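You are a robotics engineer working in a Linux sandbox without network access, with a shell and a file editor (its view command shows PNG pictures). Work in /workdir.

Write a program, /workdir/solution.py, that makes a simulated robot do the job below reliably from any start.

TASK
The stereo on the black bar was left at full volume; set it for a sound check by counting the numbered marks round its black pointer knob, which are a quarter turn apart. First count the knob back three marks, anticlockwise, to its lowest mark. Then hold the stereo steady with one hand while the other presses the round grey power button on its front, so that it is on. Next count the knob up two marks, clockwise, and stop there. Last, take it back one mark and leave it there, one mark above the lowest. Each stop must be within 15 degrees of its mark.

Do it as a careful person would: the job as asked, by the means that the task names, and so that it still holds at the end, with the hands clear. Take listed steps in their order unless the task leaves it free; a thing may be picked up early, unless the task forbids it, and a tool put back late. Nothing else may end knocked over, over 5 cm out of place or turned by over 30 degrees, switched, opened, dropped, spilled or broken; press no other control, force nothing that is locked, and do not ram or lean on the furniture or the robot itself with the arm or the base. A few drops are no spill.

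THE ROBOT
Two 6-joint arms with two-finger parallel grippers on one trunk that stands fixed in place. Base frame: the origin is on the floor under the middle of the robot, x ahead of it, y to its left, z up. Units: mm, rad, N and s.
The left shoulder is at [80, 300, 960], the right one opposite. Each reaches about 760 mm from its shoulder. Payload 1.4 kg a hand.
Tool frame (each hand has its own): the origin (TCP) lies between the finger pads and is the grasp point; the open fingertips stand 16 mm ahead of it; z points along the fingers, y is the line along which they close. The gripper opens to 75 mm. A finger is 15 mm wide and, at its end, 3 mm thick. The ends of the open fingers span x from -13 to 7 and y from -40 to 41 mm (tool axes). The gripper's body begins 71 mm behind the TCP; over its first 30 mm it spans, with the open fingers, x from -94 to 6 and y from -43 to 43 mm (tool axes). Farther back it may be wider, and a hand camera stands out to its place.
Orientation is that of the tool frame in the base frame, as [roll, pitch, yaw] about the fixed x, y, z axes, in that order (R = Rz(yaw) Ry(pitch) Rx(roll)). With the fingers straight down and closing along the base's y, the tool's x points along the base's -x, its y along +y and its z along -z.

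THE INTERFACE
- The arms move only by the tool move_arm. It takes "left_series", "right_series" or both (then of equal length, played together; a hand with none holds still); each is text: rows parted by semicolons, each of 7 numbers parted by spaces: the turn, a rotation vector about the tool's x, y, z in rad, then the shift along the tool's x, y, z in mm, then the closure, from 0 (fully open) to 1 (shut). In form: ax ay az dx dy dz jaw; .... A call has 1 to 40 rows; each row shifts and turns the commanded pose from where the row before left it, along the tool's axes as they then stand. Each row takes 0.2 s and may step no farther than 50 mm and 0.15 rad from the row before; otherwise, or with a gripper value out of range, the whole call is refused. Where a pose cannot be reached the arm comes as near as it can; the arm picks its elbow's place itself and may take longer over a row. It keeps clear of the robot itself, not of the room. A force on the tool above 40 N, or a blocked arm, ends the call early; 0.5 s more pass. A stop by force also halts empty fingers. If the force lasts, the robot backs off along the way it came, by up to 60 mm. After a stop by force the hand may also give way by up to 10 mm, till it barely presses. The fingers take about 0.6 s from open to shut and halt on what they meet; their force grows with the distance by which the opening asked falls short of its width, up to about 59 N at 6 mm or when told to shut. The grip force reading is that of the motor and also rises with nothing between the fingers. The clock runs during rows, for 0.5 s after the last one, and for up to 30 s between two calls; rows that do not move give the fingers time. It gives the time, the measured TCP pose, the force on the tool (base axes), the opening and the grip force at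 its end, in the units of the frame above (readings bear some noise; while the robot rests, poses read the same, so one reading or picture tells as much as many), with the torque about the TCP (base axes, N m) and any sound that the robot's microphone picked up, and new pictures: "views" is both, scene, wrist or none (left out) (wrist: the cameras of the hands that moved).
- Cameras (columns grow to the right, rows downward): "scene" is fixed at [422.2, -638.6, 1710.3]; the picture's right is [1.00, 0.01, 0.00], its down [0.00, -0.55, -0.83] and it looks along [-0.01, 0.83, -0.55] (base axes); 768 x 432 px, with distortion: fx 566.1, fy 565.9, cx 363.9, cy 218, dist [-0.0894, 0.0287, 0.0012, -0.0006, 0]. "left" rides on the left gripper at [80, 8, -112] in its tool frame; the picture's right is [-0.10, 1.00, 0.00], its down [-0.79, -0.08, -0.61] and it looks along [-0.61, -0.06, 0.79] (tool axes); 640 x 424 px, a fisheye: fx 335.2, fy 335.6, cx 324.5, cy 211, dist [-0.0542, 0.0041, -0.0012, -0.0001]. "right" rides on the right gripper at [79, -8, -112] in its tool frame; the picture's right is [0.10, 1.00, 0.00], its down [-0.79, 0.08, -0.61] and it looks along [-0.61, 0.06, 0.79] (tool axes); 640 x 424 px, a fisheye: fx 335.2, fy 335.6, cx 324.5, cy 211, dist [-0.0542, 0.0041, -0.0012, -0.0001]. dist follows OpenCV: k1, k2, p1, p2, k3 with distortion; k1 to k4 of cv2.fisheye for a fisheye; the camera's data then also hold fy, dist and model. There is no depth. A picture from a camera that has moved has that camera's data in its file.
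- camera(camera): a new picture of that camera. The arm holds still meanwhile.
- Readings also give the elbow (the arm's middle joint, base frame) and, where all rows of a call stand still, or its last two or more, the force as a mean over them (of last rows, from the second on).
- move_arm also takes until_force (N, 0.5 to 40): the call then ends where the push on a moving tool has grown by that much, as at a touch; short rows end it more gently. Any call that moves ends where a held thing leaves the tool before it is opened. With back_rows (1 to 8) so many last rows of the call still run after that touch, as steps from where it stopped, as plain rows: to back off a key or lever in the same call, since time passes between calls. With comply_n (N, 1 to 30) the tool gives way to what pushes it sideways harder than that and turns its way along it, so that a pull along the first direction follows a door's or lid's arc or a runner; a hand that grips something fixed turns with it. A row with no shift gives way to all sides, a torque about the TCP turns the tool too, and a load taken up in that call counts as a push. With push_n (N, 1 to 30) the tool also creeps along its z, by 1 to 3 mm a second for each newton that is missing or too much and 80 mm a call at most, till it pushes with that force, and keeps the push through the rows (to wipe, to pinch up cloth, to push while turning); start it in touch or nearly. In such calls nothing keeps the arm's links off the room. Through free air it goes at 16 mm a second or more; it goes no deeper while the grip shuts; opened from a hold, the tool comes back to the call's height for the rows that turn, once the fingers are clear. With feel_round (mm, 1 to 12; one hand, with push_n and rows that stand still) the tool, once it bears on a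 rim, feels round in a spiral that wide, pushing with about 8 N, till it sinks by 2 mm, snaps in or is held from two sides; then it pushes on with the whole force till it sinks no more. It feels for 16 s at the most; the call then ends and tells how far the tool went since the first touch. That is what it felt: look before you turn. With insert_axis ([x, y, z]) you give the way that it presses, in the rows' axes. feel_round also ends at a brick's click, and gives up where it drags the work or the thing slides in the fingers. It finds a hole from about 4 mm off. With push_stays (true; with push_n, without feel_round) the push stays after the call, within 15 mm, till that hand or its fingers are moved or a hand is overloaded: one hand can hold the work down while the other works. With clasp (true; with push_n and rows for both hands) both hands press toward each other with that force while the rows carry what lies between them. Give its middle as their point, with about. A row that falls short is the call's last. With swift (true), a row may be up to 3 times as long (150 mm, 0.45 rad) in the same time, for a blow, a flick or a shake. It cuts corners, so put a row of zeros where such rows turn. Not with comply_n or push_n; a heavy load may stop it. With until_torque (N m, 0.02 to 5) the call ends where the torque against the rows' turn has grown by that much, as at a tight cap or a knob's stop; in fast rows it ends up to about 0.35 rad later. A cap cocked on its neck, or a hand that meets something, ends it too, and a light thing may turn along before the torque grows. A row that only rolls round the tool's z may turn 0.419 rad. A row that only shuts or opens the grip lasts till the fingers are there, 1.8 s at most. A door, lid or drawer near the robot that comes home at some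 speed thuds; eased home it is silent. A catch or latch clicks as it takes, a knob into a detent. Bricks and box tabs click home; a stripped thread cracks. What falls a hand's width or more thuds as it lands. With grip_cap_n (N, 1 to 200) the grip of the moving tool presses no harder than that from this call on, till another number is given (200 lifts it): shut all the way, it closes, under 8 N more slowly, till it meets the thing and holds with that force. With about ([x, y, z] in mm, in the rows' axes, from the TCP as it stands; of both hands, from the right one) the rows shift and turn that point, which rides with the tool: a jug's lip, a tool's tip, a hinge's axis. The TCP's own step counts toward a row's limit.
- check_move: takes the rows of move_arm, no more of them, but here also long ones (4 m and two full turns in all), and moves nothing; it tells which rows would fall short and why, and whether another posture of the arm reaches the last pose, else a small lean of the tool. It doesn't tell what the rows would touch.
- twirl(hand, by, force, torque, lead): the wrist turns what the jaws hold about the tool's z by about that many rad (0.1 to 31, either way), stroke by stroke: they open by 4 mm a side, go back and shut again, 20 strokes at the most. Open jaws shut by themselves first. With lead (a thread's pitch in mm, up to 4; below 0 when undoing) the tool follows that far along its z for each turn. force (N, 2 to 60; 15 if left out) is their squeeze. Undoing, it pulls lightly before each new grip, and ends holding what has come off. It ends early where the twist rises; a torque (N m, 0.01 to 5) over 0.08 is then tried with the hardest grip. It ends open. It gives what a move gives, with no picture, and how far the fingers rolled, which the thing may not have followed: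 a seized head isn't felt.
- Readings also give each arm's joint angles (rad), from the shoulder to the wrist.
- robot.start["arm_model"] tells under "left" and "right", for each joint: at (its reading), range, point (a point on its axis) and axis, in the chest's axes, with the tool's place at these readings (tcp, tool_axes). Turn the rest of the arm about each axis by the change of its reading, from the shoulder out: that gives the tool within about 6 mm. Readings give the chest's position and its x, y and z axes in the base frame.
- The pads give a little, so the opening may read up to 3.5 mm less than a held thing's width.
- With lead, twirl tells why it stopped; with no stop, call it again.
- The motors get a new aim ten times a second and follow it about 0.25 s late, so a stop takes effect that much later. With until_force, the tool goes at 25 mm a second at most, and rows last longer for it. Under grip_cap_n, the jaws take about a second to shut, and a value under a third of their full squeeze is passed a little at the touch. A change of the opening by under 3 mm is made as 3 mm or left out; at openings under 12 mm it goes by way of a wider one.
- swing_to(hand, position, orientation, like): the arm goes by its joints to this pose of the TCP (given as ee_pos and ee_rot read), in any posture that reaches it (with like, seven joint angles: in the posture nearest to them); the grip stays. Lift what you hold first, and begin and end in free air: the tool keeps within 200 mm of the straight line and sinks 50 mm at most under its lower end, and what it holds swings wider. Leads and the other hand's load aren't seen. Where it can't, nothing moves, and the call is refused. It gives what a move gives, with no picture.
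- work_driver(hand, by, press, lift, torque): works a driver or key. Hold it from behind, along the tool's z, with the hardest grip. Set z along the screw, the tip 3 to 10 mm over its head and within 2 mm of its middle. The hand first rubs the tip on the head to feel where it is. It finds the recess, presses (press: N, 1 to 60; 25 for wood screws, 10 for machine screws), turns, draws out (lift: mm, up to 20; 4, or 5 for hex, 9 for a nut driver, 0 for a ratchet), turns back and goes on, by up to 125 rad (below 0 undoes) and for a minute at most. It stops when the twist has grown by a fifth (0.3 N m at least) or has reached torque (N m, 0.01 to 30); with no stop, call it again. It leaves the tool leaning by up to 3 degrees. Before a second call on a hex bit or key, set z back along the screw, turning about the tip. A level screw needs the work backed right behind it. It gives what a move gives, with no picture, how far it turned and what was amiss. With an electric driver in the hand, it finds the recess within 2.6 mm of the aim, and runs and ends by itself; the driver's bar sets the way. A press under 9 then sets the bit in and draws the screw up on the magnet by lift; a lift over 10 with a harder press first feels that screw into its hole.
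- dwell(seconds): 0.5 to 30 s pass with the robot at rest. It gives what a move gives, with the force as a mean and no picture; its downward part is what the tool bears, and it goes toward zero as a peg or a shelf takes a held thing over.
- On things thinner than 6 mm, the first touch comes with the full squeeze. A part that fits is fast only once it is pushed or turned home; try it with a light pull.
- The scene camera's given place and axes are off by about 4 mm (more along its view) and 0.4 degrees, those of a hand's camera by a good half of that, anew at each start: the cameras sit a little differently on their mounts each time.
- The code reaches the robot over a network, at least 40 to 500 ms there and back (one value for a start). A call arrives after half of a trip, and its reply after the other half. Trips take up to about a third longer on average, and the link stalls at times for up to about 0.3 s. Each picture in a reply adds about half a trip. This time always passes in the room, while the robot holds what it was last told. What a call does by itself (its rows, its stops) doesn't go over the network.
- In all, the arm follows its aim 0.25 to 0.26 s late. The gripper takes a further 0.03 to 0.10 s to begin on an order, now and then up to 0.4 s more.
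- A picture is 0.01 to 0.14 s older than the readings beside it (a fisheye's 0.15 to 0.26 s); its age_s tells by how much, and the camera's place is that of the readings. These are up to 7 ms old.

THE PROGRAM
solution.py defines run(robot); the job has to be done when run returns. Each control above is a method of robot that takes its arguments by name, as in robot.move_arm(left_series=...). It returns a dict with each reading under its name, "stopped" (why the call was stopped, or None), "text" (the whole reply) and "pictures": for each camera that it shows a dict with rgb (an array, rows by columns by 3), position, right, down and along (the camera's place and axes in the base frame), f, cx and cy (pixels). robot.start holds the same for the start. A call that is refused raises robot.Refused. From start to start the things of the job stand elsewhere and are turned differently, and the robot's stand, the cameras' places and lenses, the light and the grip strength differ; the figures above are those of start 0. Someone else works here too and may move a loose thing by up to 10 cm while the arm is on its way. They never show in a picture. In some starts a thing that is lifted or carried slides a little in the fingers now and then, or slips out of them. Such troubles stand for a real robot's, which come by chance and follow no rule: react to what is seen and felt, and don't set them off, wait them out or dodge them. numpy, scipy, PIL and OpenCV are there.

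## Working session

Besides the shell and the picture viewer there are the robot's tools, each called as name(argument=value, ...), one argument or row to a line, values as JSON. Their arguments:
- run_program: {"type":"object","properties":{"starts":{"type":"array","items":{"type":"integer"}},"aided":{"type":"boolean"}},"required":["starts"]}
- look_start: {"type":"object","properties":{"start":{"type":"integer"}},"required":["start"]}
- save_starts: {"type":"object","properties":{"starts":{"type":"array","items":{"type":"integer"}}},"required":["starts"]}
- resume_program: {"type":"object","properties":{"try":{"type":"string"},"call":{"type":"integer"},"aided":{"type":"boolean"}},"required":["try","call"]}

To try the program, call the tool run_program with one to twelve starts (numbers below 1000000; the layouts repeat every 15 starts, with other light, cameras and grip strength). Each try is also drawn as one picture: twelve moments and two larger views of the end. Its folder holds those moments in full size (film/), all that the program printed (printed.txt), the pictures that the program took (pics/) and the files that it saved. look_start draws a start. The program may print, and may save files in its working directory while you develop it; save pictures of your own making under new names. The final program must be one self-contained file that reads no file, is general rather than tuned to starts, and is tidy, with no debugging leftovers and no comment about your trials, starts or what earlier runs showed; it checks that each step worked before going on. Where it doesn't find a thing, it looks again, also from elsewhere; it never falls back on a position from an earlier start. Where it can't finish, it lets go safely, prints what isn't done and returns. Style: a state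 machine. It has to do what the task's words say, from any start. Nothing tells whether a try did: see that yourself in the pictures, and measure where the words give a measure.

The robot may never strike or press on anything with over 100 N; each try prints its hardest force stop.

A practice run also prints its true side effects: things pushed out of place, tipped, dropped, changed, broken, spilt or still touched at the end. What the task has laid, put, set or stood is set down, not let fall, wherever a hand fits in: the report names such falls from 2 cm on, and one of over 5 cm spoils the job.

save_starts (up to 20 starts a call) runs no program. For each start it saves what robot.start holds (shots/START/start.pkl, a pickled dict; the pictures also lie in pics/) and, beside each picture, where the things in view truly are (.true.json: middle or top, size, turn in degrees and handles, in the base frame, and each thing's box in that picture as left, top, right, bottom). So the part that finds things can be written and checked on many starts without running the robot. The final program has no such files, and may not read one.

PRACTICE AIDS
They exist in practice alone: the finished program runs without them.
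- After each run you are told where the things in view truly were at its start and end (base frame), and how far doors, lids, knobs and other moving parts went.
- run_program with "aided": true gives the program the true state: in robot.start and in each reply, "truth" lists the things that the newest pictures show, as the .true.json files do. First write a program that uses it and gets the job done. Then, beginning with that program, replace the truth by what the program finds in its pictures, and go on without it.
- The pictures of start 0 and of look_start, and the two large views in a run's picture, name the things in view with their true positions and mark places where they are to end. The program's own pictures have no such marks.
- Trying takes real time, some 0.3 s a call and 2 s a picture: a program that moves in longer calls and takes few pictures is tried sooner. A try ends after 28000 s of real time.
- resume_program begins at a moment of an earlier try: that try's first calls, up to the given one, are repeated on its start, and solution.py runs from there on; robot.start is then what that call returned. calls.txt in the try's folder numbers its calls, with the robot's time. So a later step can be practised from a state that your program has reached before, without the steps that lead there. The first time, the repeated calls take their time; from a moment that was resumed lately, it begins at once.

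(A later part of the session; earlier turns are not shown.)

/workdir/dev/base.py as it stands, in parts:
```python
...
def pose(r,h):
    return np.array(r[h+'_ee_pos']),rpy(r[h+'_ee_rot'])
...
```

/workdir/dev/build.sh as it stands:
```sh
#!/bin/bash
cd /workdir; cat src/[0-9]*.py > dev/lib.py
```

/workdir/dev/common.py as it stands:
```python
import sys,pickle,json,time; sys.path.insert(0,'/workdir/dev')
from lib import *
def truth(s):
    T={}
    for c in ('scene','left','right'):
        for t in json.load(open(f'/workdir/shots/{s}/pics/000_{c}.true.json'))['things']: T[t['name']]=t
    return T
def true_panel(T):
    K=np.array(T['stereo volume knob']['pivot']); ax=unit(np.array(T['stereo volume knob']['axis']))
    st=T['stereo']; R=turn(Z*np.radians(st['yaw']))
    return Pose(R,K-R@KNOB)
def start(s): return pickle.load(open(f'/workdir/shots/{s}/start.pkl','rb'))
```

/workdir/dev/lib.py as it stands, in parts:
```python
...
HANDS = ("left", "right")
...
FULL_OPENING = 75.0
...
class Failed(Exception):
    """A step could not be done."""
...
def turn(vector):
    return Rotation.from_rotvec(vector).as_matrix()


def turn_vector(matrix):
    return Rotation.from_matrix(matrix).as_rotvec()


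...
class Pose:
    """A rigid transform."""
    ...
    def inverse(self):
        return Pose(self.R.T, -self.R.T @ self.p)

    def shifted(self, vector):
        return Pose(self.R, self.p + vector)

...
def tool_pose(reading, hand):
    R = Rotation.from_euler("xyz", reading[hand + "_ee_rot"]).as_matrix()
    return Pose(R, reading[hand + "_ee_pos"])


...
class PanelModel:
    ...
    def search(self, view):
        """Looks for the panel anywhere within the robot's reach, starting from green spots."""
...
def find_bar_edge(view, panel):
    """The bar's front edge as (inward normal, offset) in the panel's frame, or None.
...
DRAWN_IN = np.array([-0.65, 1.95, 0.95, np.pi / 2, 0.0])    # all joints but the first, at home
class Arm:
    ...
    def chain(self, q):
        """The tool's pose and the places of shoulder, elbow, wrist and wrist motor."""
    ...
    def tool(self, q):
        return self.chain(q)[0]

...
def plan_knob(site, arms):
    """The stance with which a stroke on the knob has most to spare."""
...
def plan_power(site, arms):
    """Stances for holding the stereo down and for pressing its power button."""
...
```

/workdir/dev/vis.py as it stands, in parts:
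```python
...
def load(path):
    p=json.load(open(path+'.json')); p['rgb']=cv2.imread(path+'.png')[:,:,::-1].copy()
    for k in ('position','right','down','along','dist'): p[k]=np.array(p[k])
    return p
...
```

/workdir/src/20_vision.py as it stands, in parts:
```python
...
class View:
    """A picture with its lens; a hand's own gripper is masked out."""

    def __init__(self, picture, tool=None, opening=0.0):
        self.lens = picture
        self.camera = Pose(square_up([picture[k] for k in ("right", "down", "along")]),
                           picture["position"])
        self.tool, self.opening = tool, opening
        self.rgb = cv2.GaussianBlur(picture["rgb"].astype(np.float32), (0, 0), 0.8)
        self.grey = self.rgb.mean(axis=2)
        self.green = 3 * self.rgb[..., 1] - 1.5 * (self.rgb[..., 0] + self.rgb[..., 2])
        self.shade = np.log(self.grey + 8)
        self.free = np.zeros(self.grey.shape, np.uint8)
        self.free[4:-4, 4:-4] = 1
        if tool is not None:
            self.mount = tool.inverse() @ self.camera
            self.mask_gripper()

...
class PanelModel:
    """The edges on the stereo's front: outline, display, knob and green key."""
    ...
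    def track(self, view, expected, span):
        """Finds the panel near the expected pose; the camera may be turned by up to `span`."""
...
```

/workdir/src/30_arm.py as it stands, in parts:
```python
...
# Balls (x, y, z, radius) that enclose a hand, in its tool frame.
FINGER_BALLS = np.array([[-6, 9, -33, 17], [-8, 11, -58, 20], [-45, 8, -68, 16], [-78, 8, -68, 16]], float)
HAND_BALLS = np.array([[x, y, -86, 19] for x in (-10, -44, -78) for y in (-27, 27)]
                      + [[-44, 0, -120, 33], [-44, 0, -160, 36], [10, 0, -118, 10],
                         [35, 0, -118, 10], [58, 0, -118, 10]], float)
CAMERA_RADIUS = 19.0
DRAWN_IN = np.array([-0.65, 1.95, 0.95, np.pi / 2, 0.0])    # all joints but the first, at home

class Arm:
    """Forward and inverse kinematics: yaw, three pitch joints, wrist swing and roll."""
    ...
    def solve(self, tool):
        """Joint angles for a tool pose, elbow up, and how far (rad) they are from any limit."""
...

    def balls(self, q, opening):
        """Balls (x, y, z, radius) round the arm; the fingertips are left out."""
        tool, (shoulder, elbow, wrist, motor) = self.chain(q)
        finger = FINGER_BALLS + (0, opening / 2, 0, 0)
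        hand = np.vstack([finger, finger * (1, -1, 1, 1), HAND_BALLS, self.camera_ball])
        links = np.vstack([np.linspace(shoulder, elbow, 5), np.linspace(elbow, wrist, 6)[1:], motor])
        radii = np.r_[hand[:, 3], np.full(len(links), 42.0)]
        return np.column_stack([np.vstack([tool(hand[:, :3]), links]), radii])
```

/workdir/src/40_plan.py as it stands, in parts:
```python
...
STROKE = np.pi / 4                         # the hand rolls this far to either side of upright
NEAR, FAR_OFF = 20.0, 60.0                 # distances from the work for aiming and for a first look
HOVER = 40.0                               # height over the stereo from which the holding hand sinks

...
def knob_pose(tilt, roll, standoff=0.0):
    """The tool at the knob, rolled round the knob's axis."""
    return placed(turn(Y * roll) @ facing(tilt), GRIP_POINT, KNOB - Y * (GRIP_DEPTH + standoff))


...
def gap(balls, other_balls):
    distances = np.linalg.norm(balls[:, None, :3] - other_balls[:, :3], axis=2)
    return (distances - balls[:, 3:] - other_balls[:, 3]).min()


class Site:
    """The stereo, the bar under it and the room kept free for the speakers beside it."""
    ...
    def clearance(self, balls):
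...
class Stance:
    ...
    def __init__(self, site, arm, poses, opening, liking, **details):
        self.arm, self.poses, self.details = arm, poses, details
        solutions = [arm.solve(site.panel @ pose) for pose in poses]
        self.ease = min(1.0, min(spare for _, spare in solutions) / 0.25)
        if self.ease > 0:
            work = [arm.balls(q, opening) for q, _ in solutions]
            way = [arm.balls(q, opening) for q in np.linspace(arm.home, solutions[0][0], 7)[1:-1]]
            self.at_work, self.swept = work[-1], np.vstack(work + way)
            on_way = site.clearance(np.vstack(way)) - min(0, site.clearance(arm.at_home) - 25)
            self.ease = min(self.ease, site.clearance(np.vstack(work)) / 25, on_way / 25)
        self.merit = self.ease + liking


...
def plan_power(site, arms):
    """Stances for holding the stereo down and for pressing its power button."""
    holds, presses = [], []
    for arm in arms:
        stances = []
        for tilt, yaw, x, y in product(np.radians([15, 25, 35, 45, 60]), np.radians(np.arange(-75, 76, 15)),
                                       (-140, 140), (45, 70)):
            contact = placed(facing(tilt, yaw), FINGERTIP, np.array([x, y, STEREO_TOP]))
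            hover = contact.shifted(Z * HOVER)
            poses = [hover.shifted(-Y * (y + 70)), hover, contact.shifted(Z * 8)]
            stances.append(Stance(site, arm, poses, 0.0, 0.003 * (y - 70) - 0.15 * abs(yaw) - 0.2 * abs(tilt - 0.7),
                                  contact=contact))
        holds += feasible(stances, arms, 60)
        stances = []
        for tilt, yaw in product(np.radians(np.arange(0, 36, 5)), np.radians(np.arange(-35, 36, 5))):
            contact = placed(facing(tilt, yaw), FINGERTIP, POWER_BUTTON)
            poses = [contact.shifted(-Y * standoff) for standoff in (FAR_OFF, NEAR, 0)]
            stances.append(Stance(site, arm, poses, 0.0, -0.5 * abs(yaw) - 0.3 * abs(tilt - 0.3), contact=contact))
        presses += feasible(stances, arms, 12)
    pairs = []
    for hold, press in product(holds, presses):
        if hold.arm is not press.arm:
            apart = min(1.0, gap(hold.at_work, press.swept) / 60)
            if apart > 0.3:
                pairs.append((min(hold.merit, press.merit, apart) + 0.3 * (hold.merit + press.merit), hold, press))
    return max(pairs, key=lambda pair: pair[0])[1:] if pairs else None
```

```bash
cd /workdir; python3 - <<'E'
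p='/workdir/src/30_arm.py'; s=open(p).read()
s=s.replace('''FINGER_BALLS = np.array([[-6, 9, -33, 17], [-8, 11, -58, 20], [-45, 8, -68, 16], [-78, 8, -68, 16]], float)
''','''FINGER_BALLS = np.array([[0, 2, 7, 9], [-2, 4, -8, 10], [-6, 9, -33, 17], [-8, 11, -58, 20]], float)
LEVER_BALLS = np.array([[-45, 8, -68, 16], [-78, 8, -68, 16]], float)
''')
s=s.replace('''    def balls(self, q, opening):
        """Balls (x, y, z, radius) round the arm; the fingertips are left out."""''','''    def balls(self, q, opening, fingers=True):
        """Balls (x, y, z, radius) that enclose the arm."""''')
s=s.replace('''        finger = FINGER_BALLS + (0, opening / 2, 0, 0)
        hand = np.vstack([finger, finger * (1, -1, 1, 1), HAND_BALLS, self.camera_ball])''','''        jaw = np.vstack([FINGER_BALLS, LEVER_BALLS] if fingers else LEVER_BALLS) + (0, opening / 2, 0, 0)
        hand = np.vstack([jaw, jaw * (1, -1, 1, 1), HAND_BALLS, self.camera_ball])''')
open(p,'w').write(s)
p='/workdir/src/40_plan.py'; s=open(p).read()
s=s.replace("work = [arm.balls(q, opening) for q, _ in solutions]","work = [arm.balls(q, opening, fingers=False) for q, _ in solutions]")
s=s.replace("np.radians([15, 25, 35, 45, 60]), np.radians(np.arange(-75, 76, 15)),\n                                       (-140, 140), (45, 70))","np.radians([0, 5, 10, 15, 25, 35, 45]), np.radians(np.arange(-60, 61, 15)),\n                                       (-150, 150), (30, 50, 70))")
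s=s.replace("contact.shifted(Z * 8)]","contact]").replace("HOVER = 40.0","HOVER = 25.0")
s=s.replace("0.003 * (y - 70) - 0.15 * abs(yaw) - 0.2 * abs(tilt - 0.7)","0.003 * (y - 70) - 0.15 * abs(yaw) - 0.4 * abs(tilt - 0.6)")
open(p,'w').write(s)
E
bash dev/build.sh; cd dev; python3 t14.py; cat > t16.py <<'E'
from common import *
np.set_printoptions(suppress=True,precision=2,linewidth=200)
E=pickle.load(open('edges.pkl','rb'))
for s in (7,11,12):
    d=start(s); T=truth(s); P=true_panel(T); site=Site(P,E[s]); arms=[Arm(d,h) for h in HANDS]
    for arm in arms:
        print(s,arm.hand,'home clear',round(site.clearance(arm.at_home)))
        for tilt in np.radians([-5,5,12.5,20,27.5,35]):
            rolls = np.linspace(-STROKE - 0.1, STROKE + 0.1, 5)
            poses=[knob_pose(tilt, 0, FAR_OFF)]+ [knob_pose(tilt, roll, standoff) for standoff in (NEAR + 10, 0) for roll in rolls]
            sol=[arm.solve(P@p) for p in poses]
            way=[arm.balls(q,62) for q in np.linspace(arm.home,sol[0][0],7)[1:-1]]
            print('   ',round(np.degrees(tilt),1),np.array([x[1] for x in sol]),np.array([site.clearance(arm.balls(x[0],62,False)) for x in sol]).round(),np.array([site.clearance(w) for w in way]).round(), round(gap(np.vstack(way+[arm.balls(x[0],62) for x in sol]),[a for a in arms if a is not arm][0].at_home)))
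E
python3 t16.py
```

```text
0 knob ('right', 1.0, np.float64(0.96), np.float64(15.0)) 0.1 0.6
    hold left ease 1.00 merit 0.88 tilt 35 yaw -45 at [-150.   70.   52.] | press right ease 1.00 merit 0.94 tilt 5 yaw -0 at [-160.   -6.  -12.] | gap 58
1 knob ('right', 1.0, np.float64(0.98), np.float64(20.0)) 0.1 0.4
    hold right ease 1.00 merit 0.64 tilt -0 yaw -0 at [150.  30.  52.] | press left ease 1.00 merit 0.99 tilt 15 yaw -0 at [-160.   -7.  -12.] | gap 218
2 knob ('right', 1.0, np.float64(1.0), np.float64(25.0)) 0.1 0.8
    hold right ease 1.00 merit 0.87 tilt 25 yaw -0 at [150.  50.  52.] | press left ease 1.00 merit 0.99 tilt 15 yaw -0 at [-160.   -7.  -12.] | gap 223
3 knob ('right', 1.0, np.float64(1.0), np.float64(25.0)) 0.1 0.7
    hold right ease 1.00 merit 0.80 tilt 15 yaw -0 at [150.  50.  52.] | press left ease 1.00 merit 0.99 tilt 15 yaw -0 at [-160.   -7.  -12.] | gap 213
4 knob ('right', 1.0, np.float64(1.0), np.float64(25.0)) 0.1 0.7
    hold right ease 1.00 merit 0.77 tilt 10 yaw -0 at [150.  50.  52.] | press left ease 1.00 merit 0.99 tilt 15 yaw -0 at [-160.   -7.  -12.] | gap 221
5 knob ('right', 1.0, np.float64(1.0), np.float64(25.0)) 0.1 0.8
    hold right ease 1.00 merit 0.86 tilt 15 yaw -0 at [150.  70.  52.] | press left ease 1.00 merit 0.99 tilt 15 yaw -0 at [-160.   -7.  -12.] | gap 225
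6 knob ('left', 1.0, np.float64(1.0), np.float64(25.0)) 0.1 0.3
    hold right ease 1.00 merit 0.82 tilt 25 yaw 45 at [150.  70.  52.] | press left ease 0.89 merit 0.53 tilt -0 yaw 30 at [-160.   -6.  -12.] | gap 242
7 knob ('left', np.float64(0.74), np.float64(0.67), np.float64(5.0)) 0.1 0.7
    hold right ease 0.40 merit 0.33 tilt 25 yaw -0 at [150.  70.  52.] | press left ease 1.00 merit 0.96 tilt 25 yaw -0 at [-160.   -6.  -12.] | gap 220
8 knob ('left', 1.0, np.float64(1.0), np.float64(25.0)) 0.1 0.3
    hold right ease 1.00 merit 0.82 tilt 25 yaw 45 at [150.  70.  52.] | press left ease 0.85 merit 0.49 tilt -0 yaw 30 at [-160.   -6.  -12.] | gap 242
9 knob ('right', 1.0, np.float64(0.92), np.float64(2.5)) 0.0 0.5
    hold left ease 1.00 merit 0.88 tilt 35 yaw -45 at [-150.   70.   52.] | press right ease 1.00 merit 0.78 tilt 10 yaw 10 at [-160.   -7.  -12.] | gap 52
10 knob ('right', 1.0, np.float64(1.0), np.float64(25.0)) 0.1 0.9
    hold right ease 1.00 merit 0.93 tilt 25 yaw -0 at [150.  70.  52.] | press left ease 1.00 merit 0.99 tilt 15 yaw -0 at [-160.   -7.  -12.] | gap 227
11 knob ('left', 1.0, np.float64(0.42), np.float64(0.0)) 0.0 0.4
    hold right ease 1.00 merit 0.92 tilt 35 yaw 30 at [150.  70.  52.] | press left ease 0.72 merit 0.49 tilt -0 yaw 15 at [-160.   -7.  -12.] | gap 253
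12 knob ('right', np.float64(0.93), np.float64(0.9), np.float64(32.5)) 0.1 0.7
    hold right ease 0.90 merit 0.76 tilt 25 yaw 30 at [150.  70.  52.] | press left ease 1.00 merit 0.93 tilt 30 yaw -0 at [-160.   -6.  -12.] | gap 263
13 knob ('right', 1.0, np.float64(1.0), np.float64(25.0)) 0.1 0.9
    hold right ease 1.00 merit 0.93 tilt 25 yaw -0 at [150.  70.  52.] | press left ease 1.00 merit 0.99 tilt 15 yaw -0 at [-160.   -7.  -12.] | gap 227
14 knob ('right', 1.0, np.float64(1.0), np.float64(25.0)) 0.1 0.9
    hold right ease 1.00 merit 0.93 tilt 25 yaw -0 at [150.  70.  52.] | press left ease 1.00 merit 0.99 tilt 15 yaw -0 at [-160.   -7.  -12.] | gap 174
7 left home clear 90
    -5.0 [0.23 0.24 0.26 0.29 0.31 0.33 0.3  0.32 0.34 0.37 0.38] [66. 31. 38. 36. 34. 32. 11.  9.  6.  4.  2.] [74. 53. 13.  2. 19.] 191
    5.0 [0.25 0.42 0.37 0.3  0.24 0.18 0.48 0.43 0.36 0.29 0.24] [77. 38. 51. 51. 49. 40. 26. 23. 21. 19. 22.] [72. 78. 39. 22. 32.] 174
    12.5 [0.3  0.57 0.47 0.35 0.22 0.11 0.63 0.53 0.4  0.27 0.15] [86. 43. 60. 60. 59. 45. 36. 32. 30. 30. 36.] [74. 80. 53. 35. 39.] 147
    20.0 [ 0.37  0.73  0.59  0.42  0.14 -0.02  0.79  0.64  0.35  0.04 -0.09] [94. 49. 69. 69. 70. 50. 46. 42. 41. 43. 42.] [78. 83. 64. 43. 45.] 122
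    27.5 [ 0.28  0.9   0.68  0.19 -0.25 -0.57  0.95  0.56  0.07 -0.35 -0.62] [101.  54.  67.  78.  67.  36.  34.  39.  52.  50.  27.] [84. 91. 70. 49. 48.] 128
    35.0 [ 0.02  0.98  0.5  -0.09 -0.63 -1.09  0.92  0.37 -0.21 -0.74 -1.17] [94. 50. 55. 69. 60. 22. 20. 28. 46. 48. 15.] [ 86. 106.  69.  47.  46.] 145
7 right home clear 109
    -5.0 [0.41 0.51 0.5  0.49 0.48 0.47 0.58 0.57 0.56 0.55 0.54] [66. 31. 38. 37. 35. 32. 12. 10.  7.  5.  2.] [ 49. -13. -37.   2.  27.] 254
    5.0 [0.43 0.35 0.42 0.51 0.61 0.66 0.41 0.48 0.58 0.67 0.74] [77. 38. 51. 52. 50. 40. 29. 24. 22. 20. 19.] [ 60.   7. -12.  -3.  37.] 238
    12.5 [0.48 0.25 0.39 0.55 0.72 0.72 0.31 0.45 0.61 0.78 0.8 ] [86. 43. 60. 61. 59. 45. 39. 34. 31. 29. 31.] [66. 18. -9. -1. 44.] 216
    20.0 [0.55 0.18 0.38 0.61 0.84 0.79 0.24 0.44 0.67 0.9  0.87] [94. 49. 69. 70. 69. 51. 46. 45. 41. 40. 43.] [69. 25. -8. -2. 49.] 191
    27.5 [0.63 0.15 0.4  0.68 0.97 0.87 0.19 0.45 0.73 1.02 0.95] [101.  54.  67.  78.  71.  55.  34.  39.  52.  44.  49.] [71. 30. -4. -2. 52.] 171
    35.0 [0.72 0.16 0.45 0.76 1.08 0.97 0.18 0.48 0.8  1.09 1.05] [94. 50. 55. 69. 60. 60. 20. 28. 45. 36. 41.] [71. 31.  1. -2. 55.] 159
11 left home clear 491
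    -5.0 [0.9  0.87 0.85 0.83 0.82 0.83 0.64 0.61 0.59 0.59 0.59] [142. 110. 112. 112. 112. 112.  82.  82.  82.  82.  82.] [416. 330. 246. 166. 105.] 25
    5.0 [0.85 0.74 0.67 0.62 0.61 0.65 0.5  0.43 0.38 0.37 0.4 ] [134. 101. 101. 104. 102. 104.  71.  71.  74.  73.  74.] [422. 342. 260. 180. 114.] 17
    12.5 [0.64 0.6  0.48 0.41 0.4  0.46 0.35 0.23 0.16 0.15 0.21] [125.  90.  90.  96.  92.  95.  60.  61.  67.  63.  67.] [426. 349. 268. 187. 119.] -1
    20.0 [ 0.38  0.41  0.24  0.14  0.14  0.23  0.16 -0.01 -0.11 -0.12 -0.02] [115.  77.  79.  87.  81.  85.  47.  51.  66.  61.  59.] [430. 356. 273. 191. 121.] -20
    27.5 [ 0.09  0.19 -0.03 -0.16 -0.16 -0.04 -0.08 -0.3  -0.43 -0.43 -0.3 ] [105.  64.  69.  86.  81.  76.  40.  59.  73.  71.  65.] [433. 359. 272. 189. 119.] -25
    35.0 [-0.24 -0.07 -0.35 -0.5  -0.51 -0.36 -0.35 -0.63 -0.78 -0.79 -0.63] [105.  56.  78.  92.  91.  83.  50.  70.  82.  82.  72.] [436. 360. 275. 194. 129.] -33
11 right home clear 111
    -5.0 [-0.42 -0.05 -0.06 -0.09 -0.12 -0.16  0.03  0.01 -0.01 -0.04 -0.08] [142. 110. 112. 112. 112. 112.  82.  82.  82.  82.  82.] [43. 36. 43. 43. 39.] 286
    5.0 [-0.14 -0.16 -0.12 -0.07 -0.03  0.   -0.09 -0.05  0.01  0.06  0.1 ] [134. 101. 101. 104. 102. 104.  71.  71.  74.  73.  74.] [97. 82. 70. 57. 57.] 258
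    12.5 [-0.01 -0.11 -0.04  0.03  0.1   0.16 -0.1  -0.    0.09  0.18  0.26] [125.  90.  90.  96.  92.  95.  60.  61.  67.  63.  67.] [103.  90.  82.  72.  65.] 263
    20.0 [ 0.12 -0.62  0.06  0.16  0.25  0.34 -0.27  0.08  0.2   0.33  0.43] [115.  77.  79.  87.  81.  85.  47.  50.  60.  53.  58.] [106.  96.  89.  78.  69.] 275
    27.5 [ 0.25 -0.86 -0.2   0.29  0.41  0.52 -0.7  -0.02  0.33  0.48  0.62] [105.  67.  67.  78.  71.  74.  38.  39.  52.  44.  49.] [107. 102.  95.  81.  71.] 291
    35.0 [ 0.15 -0.92 -0.54  0.26  0.57  0.72 -0.81 -0.43  0.35  0.64  0.81] [94. 58. 55. 69. 60. 63. 31. 28. 45. 36. 41.] [107. 104.  98.  83.  73.] 307
12 left home clear 78
    -5.0 [0.28 0.28 0.3  0.33 0.35 0.37 0.33 0.35 0.37 0.29 0.23] [ 28.   7.   3.  -2.  -6.  -8. -23. -27. -32. -36. -13.] [48. 91. 51. 27. -4.] 135
    5.0 [ 0.29  0.46  0.4   0.29  0.13  0.05  0.5   0.35  0.15 -0.01 -0.1 ] [ 43.  20.  17.  13.  10.  14.  -8. -13. -17. -20.  -2.] [54. 86. 70. 42. 24.] 107
    12.5 [ 0.18  0.6   0.37  0.05 -0.19 -0.3   0.53  0.22 -0.09 -0.34 -0.44] [52. 30. 25. 22. 27. 28.  5. -4. -4.  3. 10.] [56. 86. 82. 51. 46.] 101
    20.0 [-0.1   0.63  0.21 -0.23 -0.59 -0.77  0.48  0.06 -0.38 -0.73 -0.89] [63. 39. 35. 38. 41. 20. 17. 10. 15. 25. 13.] [55. 88. 88. 56. 51.] 100
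    27.5 [-0.39  0.56  0.03 -0.53 -1.03 -1.37  0.39 -0.13 -0.68 -1.16 -1.46] [74. 48. 46. 54. 35.  9. 28. 25. 32. 26.  1.] [ 56.  88. 103.  73.  68.] 108
    35.0 [-0.69  0.46 -0.17 -0.84 -1.46 -1.97  0.28 -0.34 -1.   -1.61 -2.08] [ 70.  50.  58.  60.  31.  -1.  20.  37.  47.  18. -10.] [ 57.  89. 111.  89.  60.] 127
12 right home clear 105
    -5.0 [0.54 0.64 0.64 0.62 0.59 0.56 0.73 0.73 0.71 0.68 0.65] [ 30.   9.   5.   0.  -4.  -8. -14. -25. -30. -34. -26.] [ 52.  -3. -24.  28.  27.] 308
    5.0 [0.68 0.55 0.64 0.74 0.72 0.64 0.61 0.69 0.8  0.81 0.72] [ 45.  25.  19.  15.  11.   9.   3. -11. -15. -18. -11.] [61. 13. -4. 25. 48.] 280
    12.5 [0.72 0.44 0.59 0.77 0.84 0.71 0.49 0.64 0.82 0.92 0.8 ] [53. 37. 28. 24. 21. 23. 16.  1. -6. -7.  2.] [66. 22.  7. 26. 52.] 261
    20.0 [0.76 0.35 0.56 0.82 0.96 0.8  0.4  0.61 0.86 1.05 0.88] [63. 46. 40. 35. 33. 36. 29. 17. 11. 10. 16.] [70. 28. 15. 27. 53.] 245
    27.5 [0.82 0.28 0.55 0.87 1.1  0.89 0.33 0.6  0.91 1.19 0.99] [74. 53. 52. 49. 47. 48. 34. 34. 30. 28. 29.] [71. 33. 20. 26. 55.] 234
    35.0 [0.87 0.25 0.57 0.89 1.1  1.01 0.28 0.6  0.9  1.1  1.  ] [85. 50. 55. 64. 60. 58. 20. 28. 45. 36. 41.] [71. 36. 24. 22. 57.] 228
```

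```bash
cd /workdir/dev; cat > t17.py <<'E'
from common import *
import lib
np.set_printoptions(suppress=True,precision=2,linewidth=200)
E=pickle.load(open('edges.pkl','rb'))
for H in ([-.65,1.95,.95],[-.95,2.2,.95],[-.95,1.9,1.2],[-1.0,2.0,1.3],[-.9,1.6,1.3]):
    lib.DRAWN_IN[:3]=H
    a=Arm(start(1),'right'); print(H,a.tool(a.home).p.round(),a.chain(a.home)[1].round().tolist())
    for s,h,tilt in ((7,1,20),(12,1,27.5),(11,0,7.5),(6,0,25),(0,1,15)):
        d=start(s); T=truth(s); P=true_panel(T); site=Site(P,E[s]); arms=[Arm(d,h) for h in HANDS]; arm=arms[h]; tilt=np.radians(tilt)
        rolls = np.linspace(-STROKE - 0.1, STROKE + 0.1, 5)
        poses=[knob_pose(tilt, 0, FAR_OFF)]+ [knob_pose(tilt, roll, standoff) for standoff in (NEAR + 10, 0) for roll in rolls]
        sol=[arm.solve(P@p) for p in poses]
        way=[arm.balls(q,62) for q in np.linspace(arm.home,sol[0][0],9)]
        via=np.r_[sol[0][0][0],arm.home[1:]]
        way2=[arm.balls(q,62) for q in np.vstack([np.linspace(arm.home,via,4),np.linspace(via,sol[0][0],6)[1:]])]
        print('   ',s,np.array([site.clearance(w) for w in way]).round(),np.array([site.clearance(w) for w in way2]).round(), round(gap(np.vstack(way+[arm.balls(x[0],62) for x in sol]),arms[1-h].at_home)),round(gap(np.vstack(way2),arms[1-h].at_home)))
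    m=[]
    for s in range(15):
        d=start(s); site=Site(true_panel(truth(s)),E[s])
        for h in HANDS:
            a=Arm(d,h); q=a.solve(tool_pose(d,h))[0]; cl=np.array([site.clearance(a.balls(x,75)) for x in np.linspace(q,a.home,9)])
            m.append((round(cl.min()-cl[0]),round(cl[-1])))
    print('   start->home',min(x[0] for x in m),min(x[1] for x in m))
E
python3 t17.py
```

```text
[-0.65, 1.95, 0.95] [ 299. -300. 1108.] [[80.0, -300.0, 960.0], [-80.0, -300.0, 1170.0], [140.0, -300.0, 1294.0], [237.0, -300.0, 1295.0]]
    7 [113.  80.  47.  15.  -8. -12.  31.  52.  51.] [113.  85.  94. 133. 102.  78.  62.  54.  51.] 191 272
    12 [109.  81.  52.  27.  20.  16.  50.  54.  51.] [109.  91.  89.  99.  78.  65.  59.  56.  51.] 234 320
    11 [496. 443. 384. 324. 263. 202. 147. 102.  70.] [496. 459. 446. 446. 369. 287. 207. 134.  70.] 11 51
    6 [439. 399. 353. 305. 256. 207. 158. 112.  70.] [439. 408. 385. 375. 315. 252. 190. 128.  70.] 127 195
    0 [428. 385. 340. 293. 246. 199. 154. 111.  70.] [428. 412. 399. 388. 320. 252. 186. 125.  70.] 292 345
   start->home 0 20
[-0.95, 2.2, 0.95] [ 247. -300. 1071.] [[80.0, -300.0, 960.0], [-135.0, -300.0, 1114.0], [79.0, -300.0, 1248.0], [175.0, -300.0, 1254.0]]
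    7 [142. 112.  83.  54.  21.  12.  28.  53.  51.] [142. 121. 122. 155. 118.  88.  65.  54.  51.] 206 282
    12 [137. 112.  87.  64.  53.  26.  50.  54.  51.] [137. 118. 117. 124.  94.  70.  56.  55.  51.] 270 350
    11 [529. 480. 424. 363. 298. 229. 165. 111.  70.] [529. 502. 493. 493. 415. 330. 237. 148.  70.] 60 100
    6 [472. 435. 390. 340. 287. 231. 175. 121.  70.] [472. 449. 433. 427. 365. 294. 219. 143.  70.] 167 232
    0 [464. 423. 377. 327. 275. 223. 170. 118.  70.] [464. 453. 443. 435. 366. 290. 213. 138.  70.] 331 363
   start->home 0 51
[-0.95, 1.9, 1.2] [ 207. -300. 1137.] [[80.0, -300.0, 960.0], [-135.0, -300.0, 1114.0], [30.0, -300.0, 1305.0], [125.0, -300.0, 1316.0]]
    7 [190. 153. 111.  69.  31.  18.  27.  59.  51.] [190. 177. 177. 204. 163. 127.  96.  71.  51.] 222 283
    12 [186. 153. 116.  80.  60.  31.  51.  65.  51.] [186. 180. 179. 183. 147. 114.  89.  72.  51.] 298 364
    11 [565. 515. 453. 382. 308. 234. 166. 111.  70.] [565. 546. 541. 541. 447. 345. 243. 148.  70.] 98 134
    6 [499. 457. 408. 355. 297. 238. 178. 122.  70.] [499. 481. 469. 466. 391. 310. 226. 145.  70.] 194 257
    0 [493. 445. 394. 340. 284. 227. 171. 119.  70.] [493. 484. 476. 471. 389. 304. 219. 139.  70.] 358 382
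   start->home 0 90
[-1.0, 2.0, 1.3] [ 181. -300. 1093.] [[80.0, -300.0, 960.0], [-142.0, -300.0, 1103.0], [32.0, -300.0, 1286.0], [128.0, -300.0, 1282.0]]
    7 [198. 166. 130.  88.  46.  29.  25.  58.  51.] [198. 189. 189. 206. 159. 118.  85.  63.  51.] 226 290
    12 [194. 165. 134.  99.  72.  41.  51.  59.  51.] [194. 185. 186. 187. 143. 105.  76.  63.  51.] 305 374
    11 [577. 525. 464. 396. 319. 243. 173. 114.  70.] [577. 562. 560. 560. 465. 360. 253. 153.  70.] 108 150
    6 [508. 473. 424. 369. 310. 248. 186. 126.  70.] [508. 496. 489. 490. 414. 328. 238. 151.  70.] 202 268
    0 [504. 462. 410. 353. 295. 236. 178. 122.  70.] [504. 498. 493. 490. 409. 319. 229. 144.  70.] 365 384
   start->home 0 99
[-0.9, 1.6, 1.3] [ 185. -300. 1210.] [[80.0, -300.0, 960.0], [-127.0, -300.0, 1124.0], [-15.0, -300.0, 1350.0], [78.0, -300.0, 1376.0]]
    7 [207. 165. 118.  72.  29.  14.  29.  57.  51.] [207. 197. 197. 224. 179. 150. 128.  90.  51.] 234 293
    12 [203. 165. 123.  83.  60.  28.  51.  76.  51.] [203. 201. 199. 215. 174. 146. 123.  90.  51.] 309 380
    11 [591. 534. 467. 393. 315. 237. 165. 108.  70.] [591. 573. 569. 570. 465. 356. 247. 145.  70.] 110 149
    6 [516. 471. 421. 364. 303. 239. 176. 119.  70.] [516. 500. 491. 490. 408. 320. 229. 141.  70.] 206 273
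    0 [510. 461. 407. 351. 291. 230. 170. 116.  70.] [510. 503. 497. 493. 405. 314. 222. 136.  70.] 373 395
   start->home 0 104
```

```bash
cd /workdir; python3 - <<'E'
p='/workdir/src/30_arm.py'; s=open(p).read()
s=s.replace("[-0.65, 1.95, 0.95, np.pi / 2, 0.0]","[-0.9, 1.9, 1.2, np.pi / 2, 0.0]")
open(p,'w').write(s)
p='/workdir/src/40_plan.py'; s=open(p).read()
s=s.replace('''            way = [arm.balls(q, opening) for q in np.linspace(arm.home, solutions[0][0], 7)[1:-1]]
''','''            first = solutions[0][0]
            turned = np.r_[first[0], DRAWN_IN]
            way = [arm.balls(q, opening) for q in np.linspace(turned, first, 7)[:-1]]
''')
s=s.replace('''            on_way = site.clearance(np.vstack(way)) - min(0, site.clearance(arm.at_home) - 25)
            self.ease = min(self.ease, site.clearance(np.vstack(work)) / 25, on_way / 25)
''','''            self.ease = min(self.ease, site.clearance(self.swept) / 25)
''')
open(p,'w').write(s)
E
cat > src/50_hand.py <<'E'
# ------------------------------------------------------------------ motion

PLAY = np.array([4, 12, 12, 8, 6, 7]) / 1000    # rad by which friction lets a joint trail its command
MODEL = PanelModel()


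def difference(pose, other):
    """Distance and angle between two poses."""
    return np.linalg.norm(other.p - pose.p), np.linalg.norm(turn_vector(pose.R.T @ other.R))


def blend(pose, other, share):
    return Pose(pose.R @ turn(share * turn_vector(pose.R.T @ other.R)), pose.p + share * (other.p - pose.p))


class Hand:
    """Drives one arm by its readings and keeps track of the panel as its camera sees it.

    The readings are off by an amount that depends on the posture, so `panel`
    is where the panel appears to be in their terms, renewed with every look.
    """

    def __init__(self, robot, name):
        self.robot, self.name, self.arm = robot, name, Arm(robot.start, name)
        self.read(robot.start)
        self.command, self.lead = self.q, np.zeros(6)
        self.closure = 0.0
        self.mount_error = np.zeros(3)
        self.panel = None

    def read(self, reply):
        self.reply = reply
        self.pose = tool_pose(reply, self.name)
        self.q = self.arm.solve(self.pose)[0]
        self.width = reply[self.name + "_width"]

    def send(self, rows, **options):
        series = "; ".join(" ".join(f"{value:.5f}" for value in (*row, self.closure)) for row in rows)
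        self.read(self.robot.move_arm(**{self.name + "_series": series}, **options))

    def wait(self, rows, **options):
        self.send(np.zeros((rows, 6)), **options)

    def set_opening(self, width):
        self.closure = 1 - width / FULL_OPENING

    def follow(self, path, look=False):
        """Moves through joint positions; each joint's command leads it by its play."""
        rows, last, sag = [], self.q, self.command - self.lead - self.q
        for q in path:
            self.lead = np.clip(self.lead + 5 * (q - last), -PLAY, PLAY)
            command = q + sag + self.lead
            step = self.arm.tool(self.command).inverse() @ self.arm.tool(command)
            rows.append(np.r_[turn_vector(step.R), step.p])
            last, self.command = q, command
        rows += [np.zeros(6)] * 2 * look
        for first in range(0, len(rows), 40):
            wanted = look and first + 40 >= len(rows)
            self.send(rows[first:first + 40], views="wrist" if wanted else "none")
            if self.reply["stopped"]:
                self.command, self.lead = self.q, np.zeros(6)
                raise Failed(f"the {self.name} arm was stopped: {self.reply['stopped']}")

    def joint_path(self, *stops):
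        path, last = [], self.q
        for stop in stops:
            poses = [self.arm.tool(q) for q in np.linspace(last, stop, 9)]
            pace = np.max([difference(*pair) for pair in zip(poses, poses[1:])], axis=0) / (25, 0.08)
            path += list(np.linspace(last, stop, int(8 * pace.max()) + 2)[1:])
            last = stop
        return path

    def straight_path(self, *stops, step=10.0):
        path, last = [], self.pose
        for stop in stops:
            count = int(np.max(np.divide(difference(last, stop), (step, 0.08)))) + 1
            path += [self.arm.solve(blend(last, stop, k / count))[0] for k in range(1, count + 1)]
            last = stop
        return path

    def look(self, span=0.04):
        """Fits the panel in the last picture; gives the sighting or None."""
        view = View(self.reply["pictures"][self.name], self.pose, self.width, self.mount_error)
        camera = self.pose @ view.mount
        sighting = MODEL.track(view, camera.inverse() @ self.panel, span)
        if sighting:
            self.panel = camera @ sighting.seen
        return sighting

    def place(self):
        """The tool's pose in the panel's frame."""
        return self.panel.inverse() @ self.pose


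E
python3 - <<'E'
p='/workdir/src/20_vision.py'; s=open(p).read()
s=s.replace("def __init__(self, picture, tool=None, opening=0.0):","def __init__(self, picture, tool=None, opening=0.0, mount_error=np.zeros(3)):")
s=s.replace("self.mount = tool.inverse() @ self.camera","self.mount = (tool.inverse() @ self.camera).shifted(mount_error)")
open(p,'w').write(s)
E
bash dev/build.sh; cd dev; python3 t14.py; grep -n "level" t9.py; cat t9.py
```

```text
0 knob ('right', 1.0, np.float64(0.96), np.float64(15.0)) 0.1 0.6
    hold left ease 1.00 merit 0.88 tilt 35 yaw -45 at [-150.   70.   52.] | press right ease 1.00 merit 0.94 tilt 5 yaw -0 at [-160.   -6.  -12.] | gap 58
1 knob ('right', 1.0, np.float64(0.98), np.float64(20.0)) 0.1 0.4
    hold right ease 1.00 merit 0.64 tilt -0 yaw -0 at [150.  30.  52.] | press left ease 1.00 merit 0.99 tilt 15 yaw -0 at [-160.   -7.  -12.] | gap 218
2 knob ('right', 1.0, np.float64(1.0), np.float64(25.0)) 0.1 0.9
    hold right ease 1.00 merit 0.87 tilt 25 yaw -0 at [150.  50.  52.] | press left ease 1.00 merit 0.99 tilt 15 yaw -0 at [-160.   -7.  -12.] | gap 223
3 knob ('right', 1.0, np.float64(1.0), np.float64(25.0)) 0.1 0.7
    hold right ease 1.00 merit 0.80 tilt 15 yaw -0 at [150.  50.  52.] | press left ease 1.00 merit 0.99 tilt 15 yaw -0 at [-160.   -7.  -12.] | gap 213
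4 knob ('right', 1.0, np.float64(1.0), np.float64(25.0)) 0.1 0.7
    hold right ease 1.00 merit 0.77 tilt 10 yaw -0 at [150.  50.  52.] | press left ease 1.00 merit 0.99 tilt 15 yaw -0 at [-160.   -7.  -12.] | gap 221
5 knob ('right', 1.0, np.float64(1.0), np.float64(25.0)) 0.1 0.8
    hold right ease 1.00 merit 0.86 tilt 15 yaw -0 at [150.  70.  52.] | press left ease 1.00 merit 0.99 tilt 15 yaw -0 at [-160.   -7.  -12.] | gap 225
6 knob ('left', 1.0, np.float64(1.0), np.float64(25.0)) 0.1 0.4
    hold right ease 1.00 merit 0.82 tilt 25 yaw 45 at [150.  70.  52.] | press left ease 0.89 merit 0.53 tilt -0 yaw 30 at [-160.   -6.  -12.] | gap 242
7 knob ('right', np.float64(1.0), np.float64(0.95), np.float64(12.5)) 0.1 0.8
    hold right ease 1.00 merit 0.93 tilt 25 yaw -0 at [150.  70.  52.] | press left ease 1.00 merit 0.96 tilt 25 yaw -0 at [-160.   -6.  -12.] | gap 220
8 knob ('left', 1.0, np.float64(1.0), np.float64(25.0)) 0.1 0.3
    hold right ease 1.00 merit 0.82 tilt 25 yaw 45 at [150.  70.  52.] | press left ease 0.85 merit 0.49 tilt -0 yaw 30 at [-160.   -6.  -12.] | gap 242
9 knob ('right', 1.0, np.float64(0.92), np.float64(2.5)) 0.0 0.5
    hold left ease 1.00 merit 0.88 tilt 35 yaw -45 at [-150.   70.   52.] | press right ease 1.00 merit 0.94 tilt 5 yaw -0 at [-160.   -6.  -12.] | gap 58
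10 knob ('right', 1.0, np.float64(1.0), np.float64(25.0)) 0.1 1.0
    hold right ease 1.00 merit 0.93 tilt 25 yaw -0 at [150.  70.  52.] | press left ease 1.00 merit 0.99 tilt 15 yaw -0 at [-160.   -7.  -12.] | gap 227
11 knob ('left', 1.0, np.float64(0.94), np.float64(7.5)) 0.0 0.4
    hold right ease 1.00 merit 0.92 tilt 35 yaw 30 at [150.  70.  52.] | press left ease 0.72 merit 0.49 tilt -0 yaw 15 at [-160.   -7.  -12.] | gap 253
12 knob ('right', 1.0, np.float64(0.99), np.float64(27.5)) 0.1 0.8
    hold right ease 1.00 merit 0.93 tilt 25 yaw -0 at [150.  70.  52.] | press left ease 1.00 merit 0.93 tilt 30 yaw -0 at [-160.   -6.  -12.] | gap 216
13 knob ('right', 1.0, np.float64(1.0), np.float64(25.0)) 0.1 0.9
    hold right ease 1.00 merit 0.93 tilt 25 yaw -0 at [150.  70.  52.] | press left ease 1.00 merit 0.99 tilt 15 yaw -0 at [-160.   -7.  -12.] | gap 227
14 knob ('right', 1.0, np.float64(1.0), np.float64(25.0)) 0.1 0.9
    hold right ease 1.00 merit 0.93 tilt 25 yaw -0 at [150.  70.  52.] | press left ease 1.00 merit 0.99 tilt 15 yaw -0 at [-160.   -7.  -12.] | gap 174
from common import *
F=pickle.load(open('scene_fits.pkl','rb')); E={}
for L in range(15):
    o=''
    for s in range(L,60,15):
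        d=start(s); v=View(d['pictures']['scene']); P=Pose(*F[s])
        P=Pose(turn(Z*np.arctan2(P.R[1,0],P.R[0,0])),P.p)
        t=time.time(); e=find_bar_edge(v,P); E[s]=e
        o+=f' | {s}: '+('None' if e is None else f'{np.degrees(np.arctan2(-e[0][0],e[0][1])):.1f} {e[1]:.0f}')
    print(L,o,round(time.time()-t,1))
pickle.dump(E,open('edges.pkl','wb'))
```

```bash
cd /workdir; cat > dev/logwrap.py <<'E'


# ---- development only
import pickle, traceback, time
np.set_printoptions(suppress=True, precision=1, linewidth=200)
LOG = []
class Recorder:
    def __init__(self, robot):
        self._robot = robot; self.start = robot.start; self.Refused = robot.Refused
    def __getattr__(self, name):
        f = getattr(self._robot, name)
        def call(**kw):
            r = f(**kw); LOG.append(dict(r, _call=name, _kw=kw)); return r
        return call
_run = run
def run(robot):
    try:
        _run(Recorder(robot))
    except Exception:
        traceback.print_exc(); print(traceback.format_exc())
    pickle.dump(dict(start=robot.start, calls=LOG, notes=globals().get('NOTES')), open('log.pkl', 'wb'))
E
cat > dev/e1.py <<'E'
NOTES=[]
def run(robot):
    hands={n:Hand(robot,n) for n in HANDS}
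    for h in hands.values():
        h.follow(h.joint_path(h.arm.home)); print(h.name,'home err',(h.q-h.arm.home)*1000)
    v=View(robot.camera(camera='scene')['pictures']['scene']); g=MODEL.search(v); P=v.camera@g.seen
    P=Pose(turn(Z*np.arctan2(P.R[1,0],P.R[0,0])),P.p); edge=find_bar_edge(v,P); print('panel',P.p,np.degrees(np.arctan2(P.R[1,0],P.R[0,0])),edge)
    site=Site(P,edge); arms=[h.arm for h in hands.values()]
    k=plan_knob(site,arms); hold,press=plan_power(site,arms)
    for tag,st in (('knob',k),('hold',hold),('press',press)):
        h=hands[st.arm.hand]; h.panel=P; goal=st.poses[0]; h.set_opening(44)
        q=h.arm.solve(P@goal)[0]
        h.follow(h.joint_path(np.r_[q[0],DRAWN_IN],q),look=True); print(tag,h.name,'arrive',(h.q-q)*1000)
        s=h.look(0.12)
        if not s: print('not seen')
        for i in range(3 if tag!='hold' else 1):
            if not s: break
            pl=h.place(); print('   err',pl.p-goal.p,np.degrees(turn_vector(pl.R@goal.R.T)),s.matches,round(s.share,2))
            q=h.arm.solve(h.panel@goal)[0]
            h.follow(h.straight_path(h.panel@goal),look=True); s=h.look(); print('      dq',(h.q-q)*1000)
        if s:
            pl=h.place(); print('   err',pl.p-goal.p,np.degrees(turn_vector(pl.R@goal.R.T)),s.matches,round(s.share,2))
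            NOTES.append((tag,h.name,len(LOG)-1,s.seen.R,s.seen.p))
            if tag!='hold':
                h.set_opening(24); h.wait(4,views='wrist'); s=h.look()
                if s: NOTES.append((tag,h.name,len(LOG)-1,s.seen.R,s.seen.p))
        h.follow(h.joint_path(np.r_[h.q[0],DRAWN_IN],h.arm.home))
E
cat > dev/mk.sh <<'E'
#!/bin/bash
cd /workdir; bash dev/build.sh; cat dev/lib.py "$@" dev/logwrap.py > solution.py
E
bash dev/mk.sh dev/e1.py
```

```text
(no output)
```

run_program(
  starts=[4],
)

```text
start 4: the program ran to its end; ended at 54 s after 18 calls; force stops 0; side effects: none; picture: runs/007_start4/film.png
truly, at the start (base frame, mm): stereo volume knob middle [621.0, -126.0, 1095.0], turned to 270.0 degrees (shut 0.0, open 270.0); stereo middle [741.0, 34.0, 1097.0], turned -83.0 degrees; stereo power button middle [589.0, 177.0, 1085.0], slid to -0.0 (shut 0.0, open 3.0); stereo play button middle [603.0, 58.0, 1070.0], slid to -0.0 (shut 0.0, open 3.0); stereo rewind button middle [611.0, -2.0, 1070.0], slid to -0.0 (shut 0.0, open 3.0); loudspeaker middle [670.0, 500.0, 1135.0], turned -90.0 degrees
truly, at the end (base frame, mm): stereo volume knob middle [621.0, -126.0, 1095.0], turned to 270.0 degrees (shut 0.0, open 270.0); stereo middle [741.0, 34.0, 1097.0], turned -83.0 degrees; stereo power button middle [589.0, 177.0, 1085.0], slid to -0.0 (shut 0.0, open 3.0)
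truly, parts that move: stereo volume knob turns from 0 (shut) to 270 (open) degrees: 270 at the start, 270 to 270 on the way, 270 at the end; stereo power button slides from 0 (shut) to 3 (open) mm: -0 at the start, -0 to -0 on the way, -0 at the end; stereo play button slides from 0 (shut) to 3 (open) mm: -0 at the start, -0 to -0 on the way, -0 at the end; stereo rewind button slides from 0 (shut) to 3 (open) mm: -0 at the start, -0 to -0 on the way, -0 at the end; stereo tape lid turns from 0 (shut) to 100 (open) degrees: -0 at the start, -0 to -0 on the way, -0 at the end
left home err [-36.3  -3.7   7.8  -5.1 -37.4 -12.2]
right home err [10.6 -4.9  6.1  1.5 20.7 14. ]
panel [ 610.9   12.5 1088.3] -83.58303151406407 (array([0.1, 1. , 0. ]), np.float64(-34.0))
knob right arrive [ -8.9  15.6 -18.7   6.6 -26.9 -11.7]
   err [  2.    3.6 -17.1] [-1.2  3.  -1.2] 167 0.97
      dq [-2.7 -0.4  1.9 -2.1  4.5 -2.4]
   err [ 2.5 -0.1 -1. ] [-0.3 -0.2 -0.5] 179 0.96
      dq [ 1.8 -2.3  3.9 -5.  -2.2 -1.1]
   err [-1.4 -0.4  0.4] [0.1 0.  0.3] 184 0.96
      dq [-4.  -0.6  2.2 -1.   2.9 -1.7]
   err [ 0.3 -0.3 -0.5] [ 0.1 -0.1 -0. ] 185 0.97
hold right arrive [ 19.9  20.  -14.4  -3.1  12.3  15.9]
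   err [ -9.2   3.3 -18.1] [-1.4  3.9 -0.8] 162 0.94
      dq [-7.  -5.4 -2.5 -1.5 -3.8 -4.1]
   err [ 2.1 -0.8  3.2] [ 0.7  0.1 -0.1] 134 0.92
press left arrive [45.4  4.9 -5.3 15.1 39.8 16.9]
   err [ 19.9 -21.1   9.1] [ 4.2 -1.6 -1.4] 175 0.86
      dq [ -9.4   2.6  -2.7 -13.9  -1.9  -8.6]
   err [-4.2  3.9  1.6] [0.8 0.2 0.3] 165 0.87
      dq [-1.1  0.   2.9  1.1  2.2  5.6]
   err [-2.4  1.  -1.5] [-0.2 -0.2  0.5] 162 0.86
      dq [-0.1  0.9 -5.8  7.3 -4.1 -0.9]
   err [ 0.8 -0.   0.8] [-0.2  0.  -0.2] 163 0.85
```

```bash
cd /workdir; python3 - <<'E'
p='/workdir/src/30_arm.py'; s=open(p).read()
s=s.replace("[-0.9, 1.9, 1.2, np.pi / 2, 0.0]","[-0.8, 1.9, 1.25, np.pi / 2, 0.0]")
open(p,'w').write(s)
p='/workdir/src/50_hand.py'; s=open(p).read()
s=s.replace('''    def look(self''','''    def go_home(self):
        """Draws the arm in; the closing swing also makes its commanded pose known exactly."""
        self.follow(self.joint_path(np.r_[self.q[0], DRAWN_IN]))
        home, like = self.arm.tool(self.arm.home), np.zeros(7)
        like[self.arm.joints] = self.arm.home
        try:
            self.read(self.robot.swing_to(hand=self.name, position=list(home.p), like=list(like),
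                                          orientation=list(Rotation.from_matrix(home.R).as_euler("xyz"))))
            self.command, self.lead = self.arm.home, np.clip(self.arm.home - self.q, -PLAY, PLAY)
        except self.robot.Refused:
            self.follow(self.joint_path(self.arm.home))

    def look(self''')
open(p,'w').write(s)
p='/workdir/dev/e1.py'; s=open(p).read()
s=s.replace("h.follow(h.joint_path(h.arm.home));","h.go_home();").replace("h.follow(h.joint_path(np.r_[h.q[0],DRAWN_IN],h.arm.home))","h.go_home()").replace("range(3 if","range(2 if")
open(p,'w').write(s)
E
bash dev/mk.sh dev/e1.py; cd dev; python3 t14.py | grep -c hold;  python3 t14.py | grep -E "^(7|11|12)"
```

```text
15
7 knob ('right', np.float64(1.0), np.float64(0.95), np.float64(12.5)) 0.1 0.7
11 knob ('left', 1.0, np.float64(0.94), np.float64(7.5)) 0.0 0.4
12 knob ('right', 1.0, np.float64(0.99), np.float64(27.5)) 0.1 0.7
```

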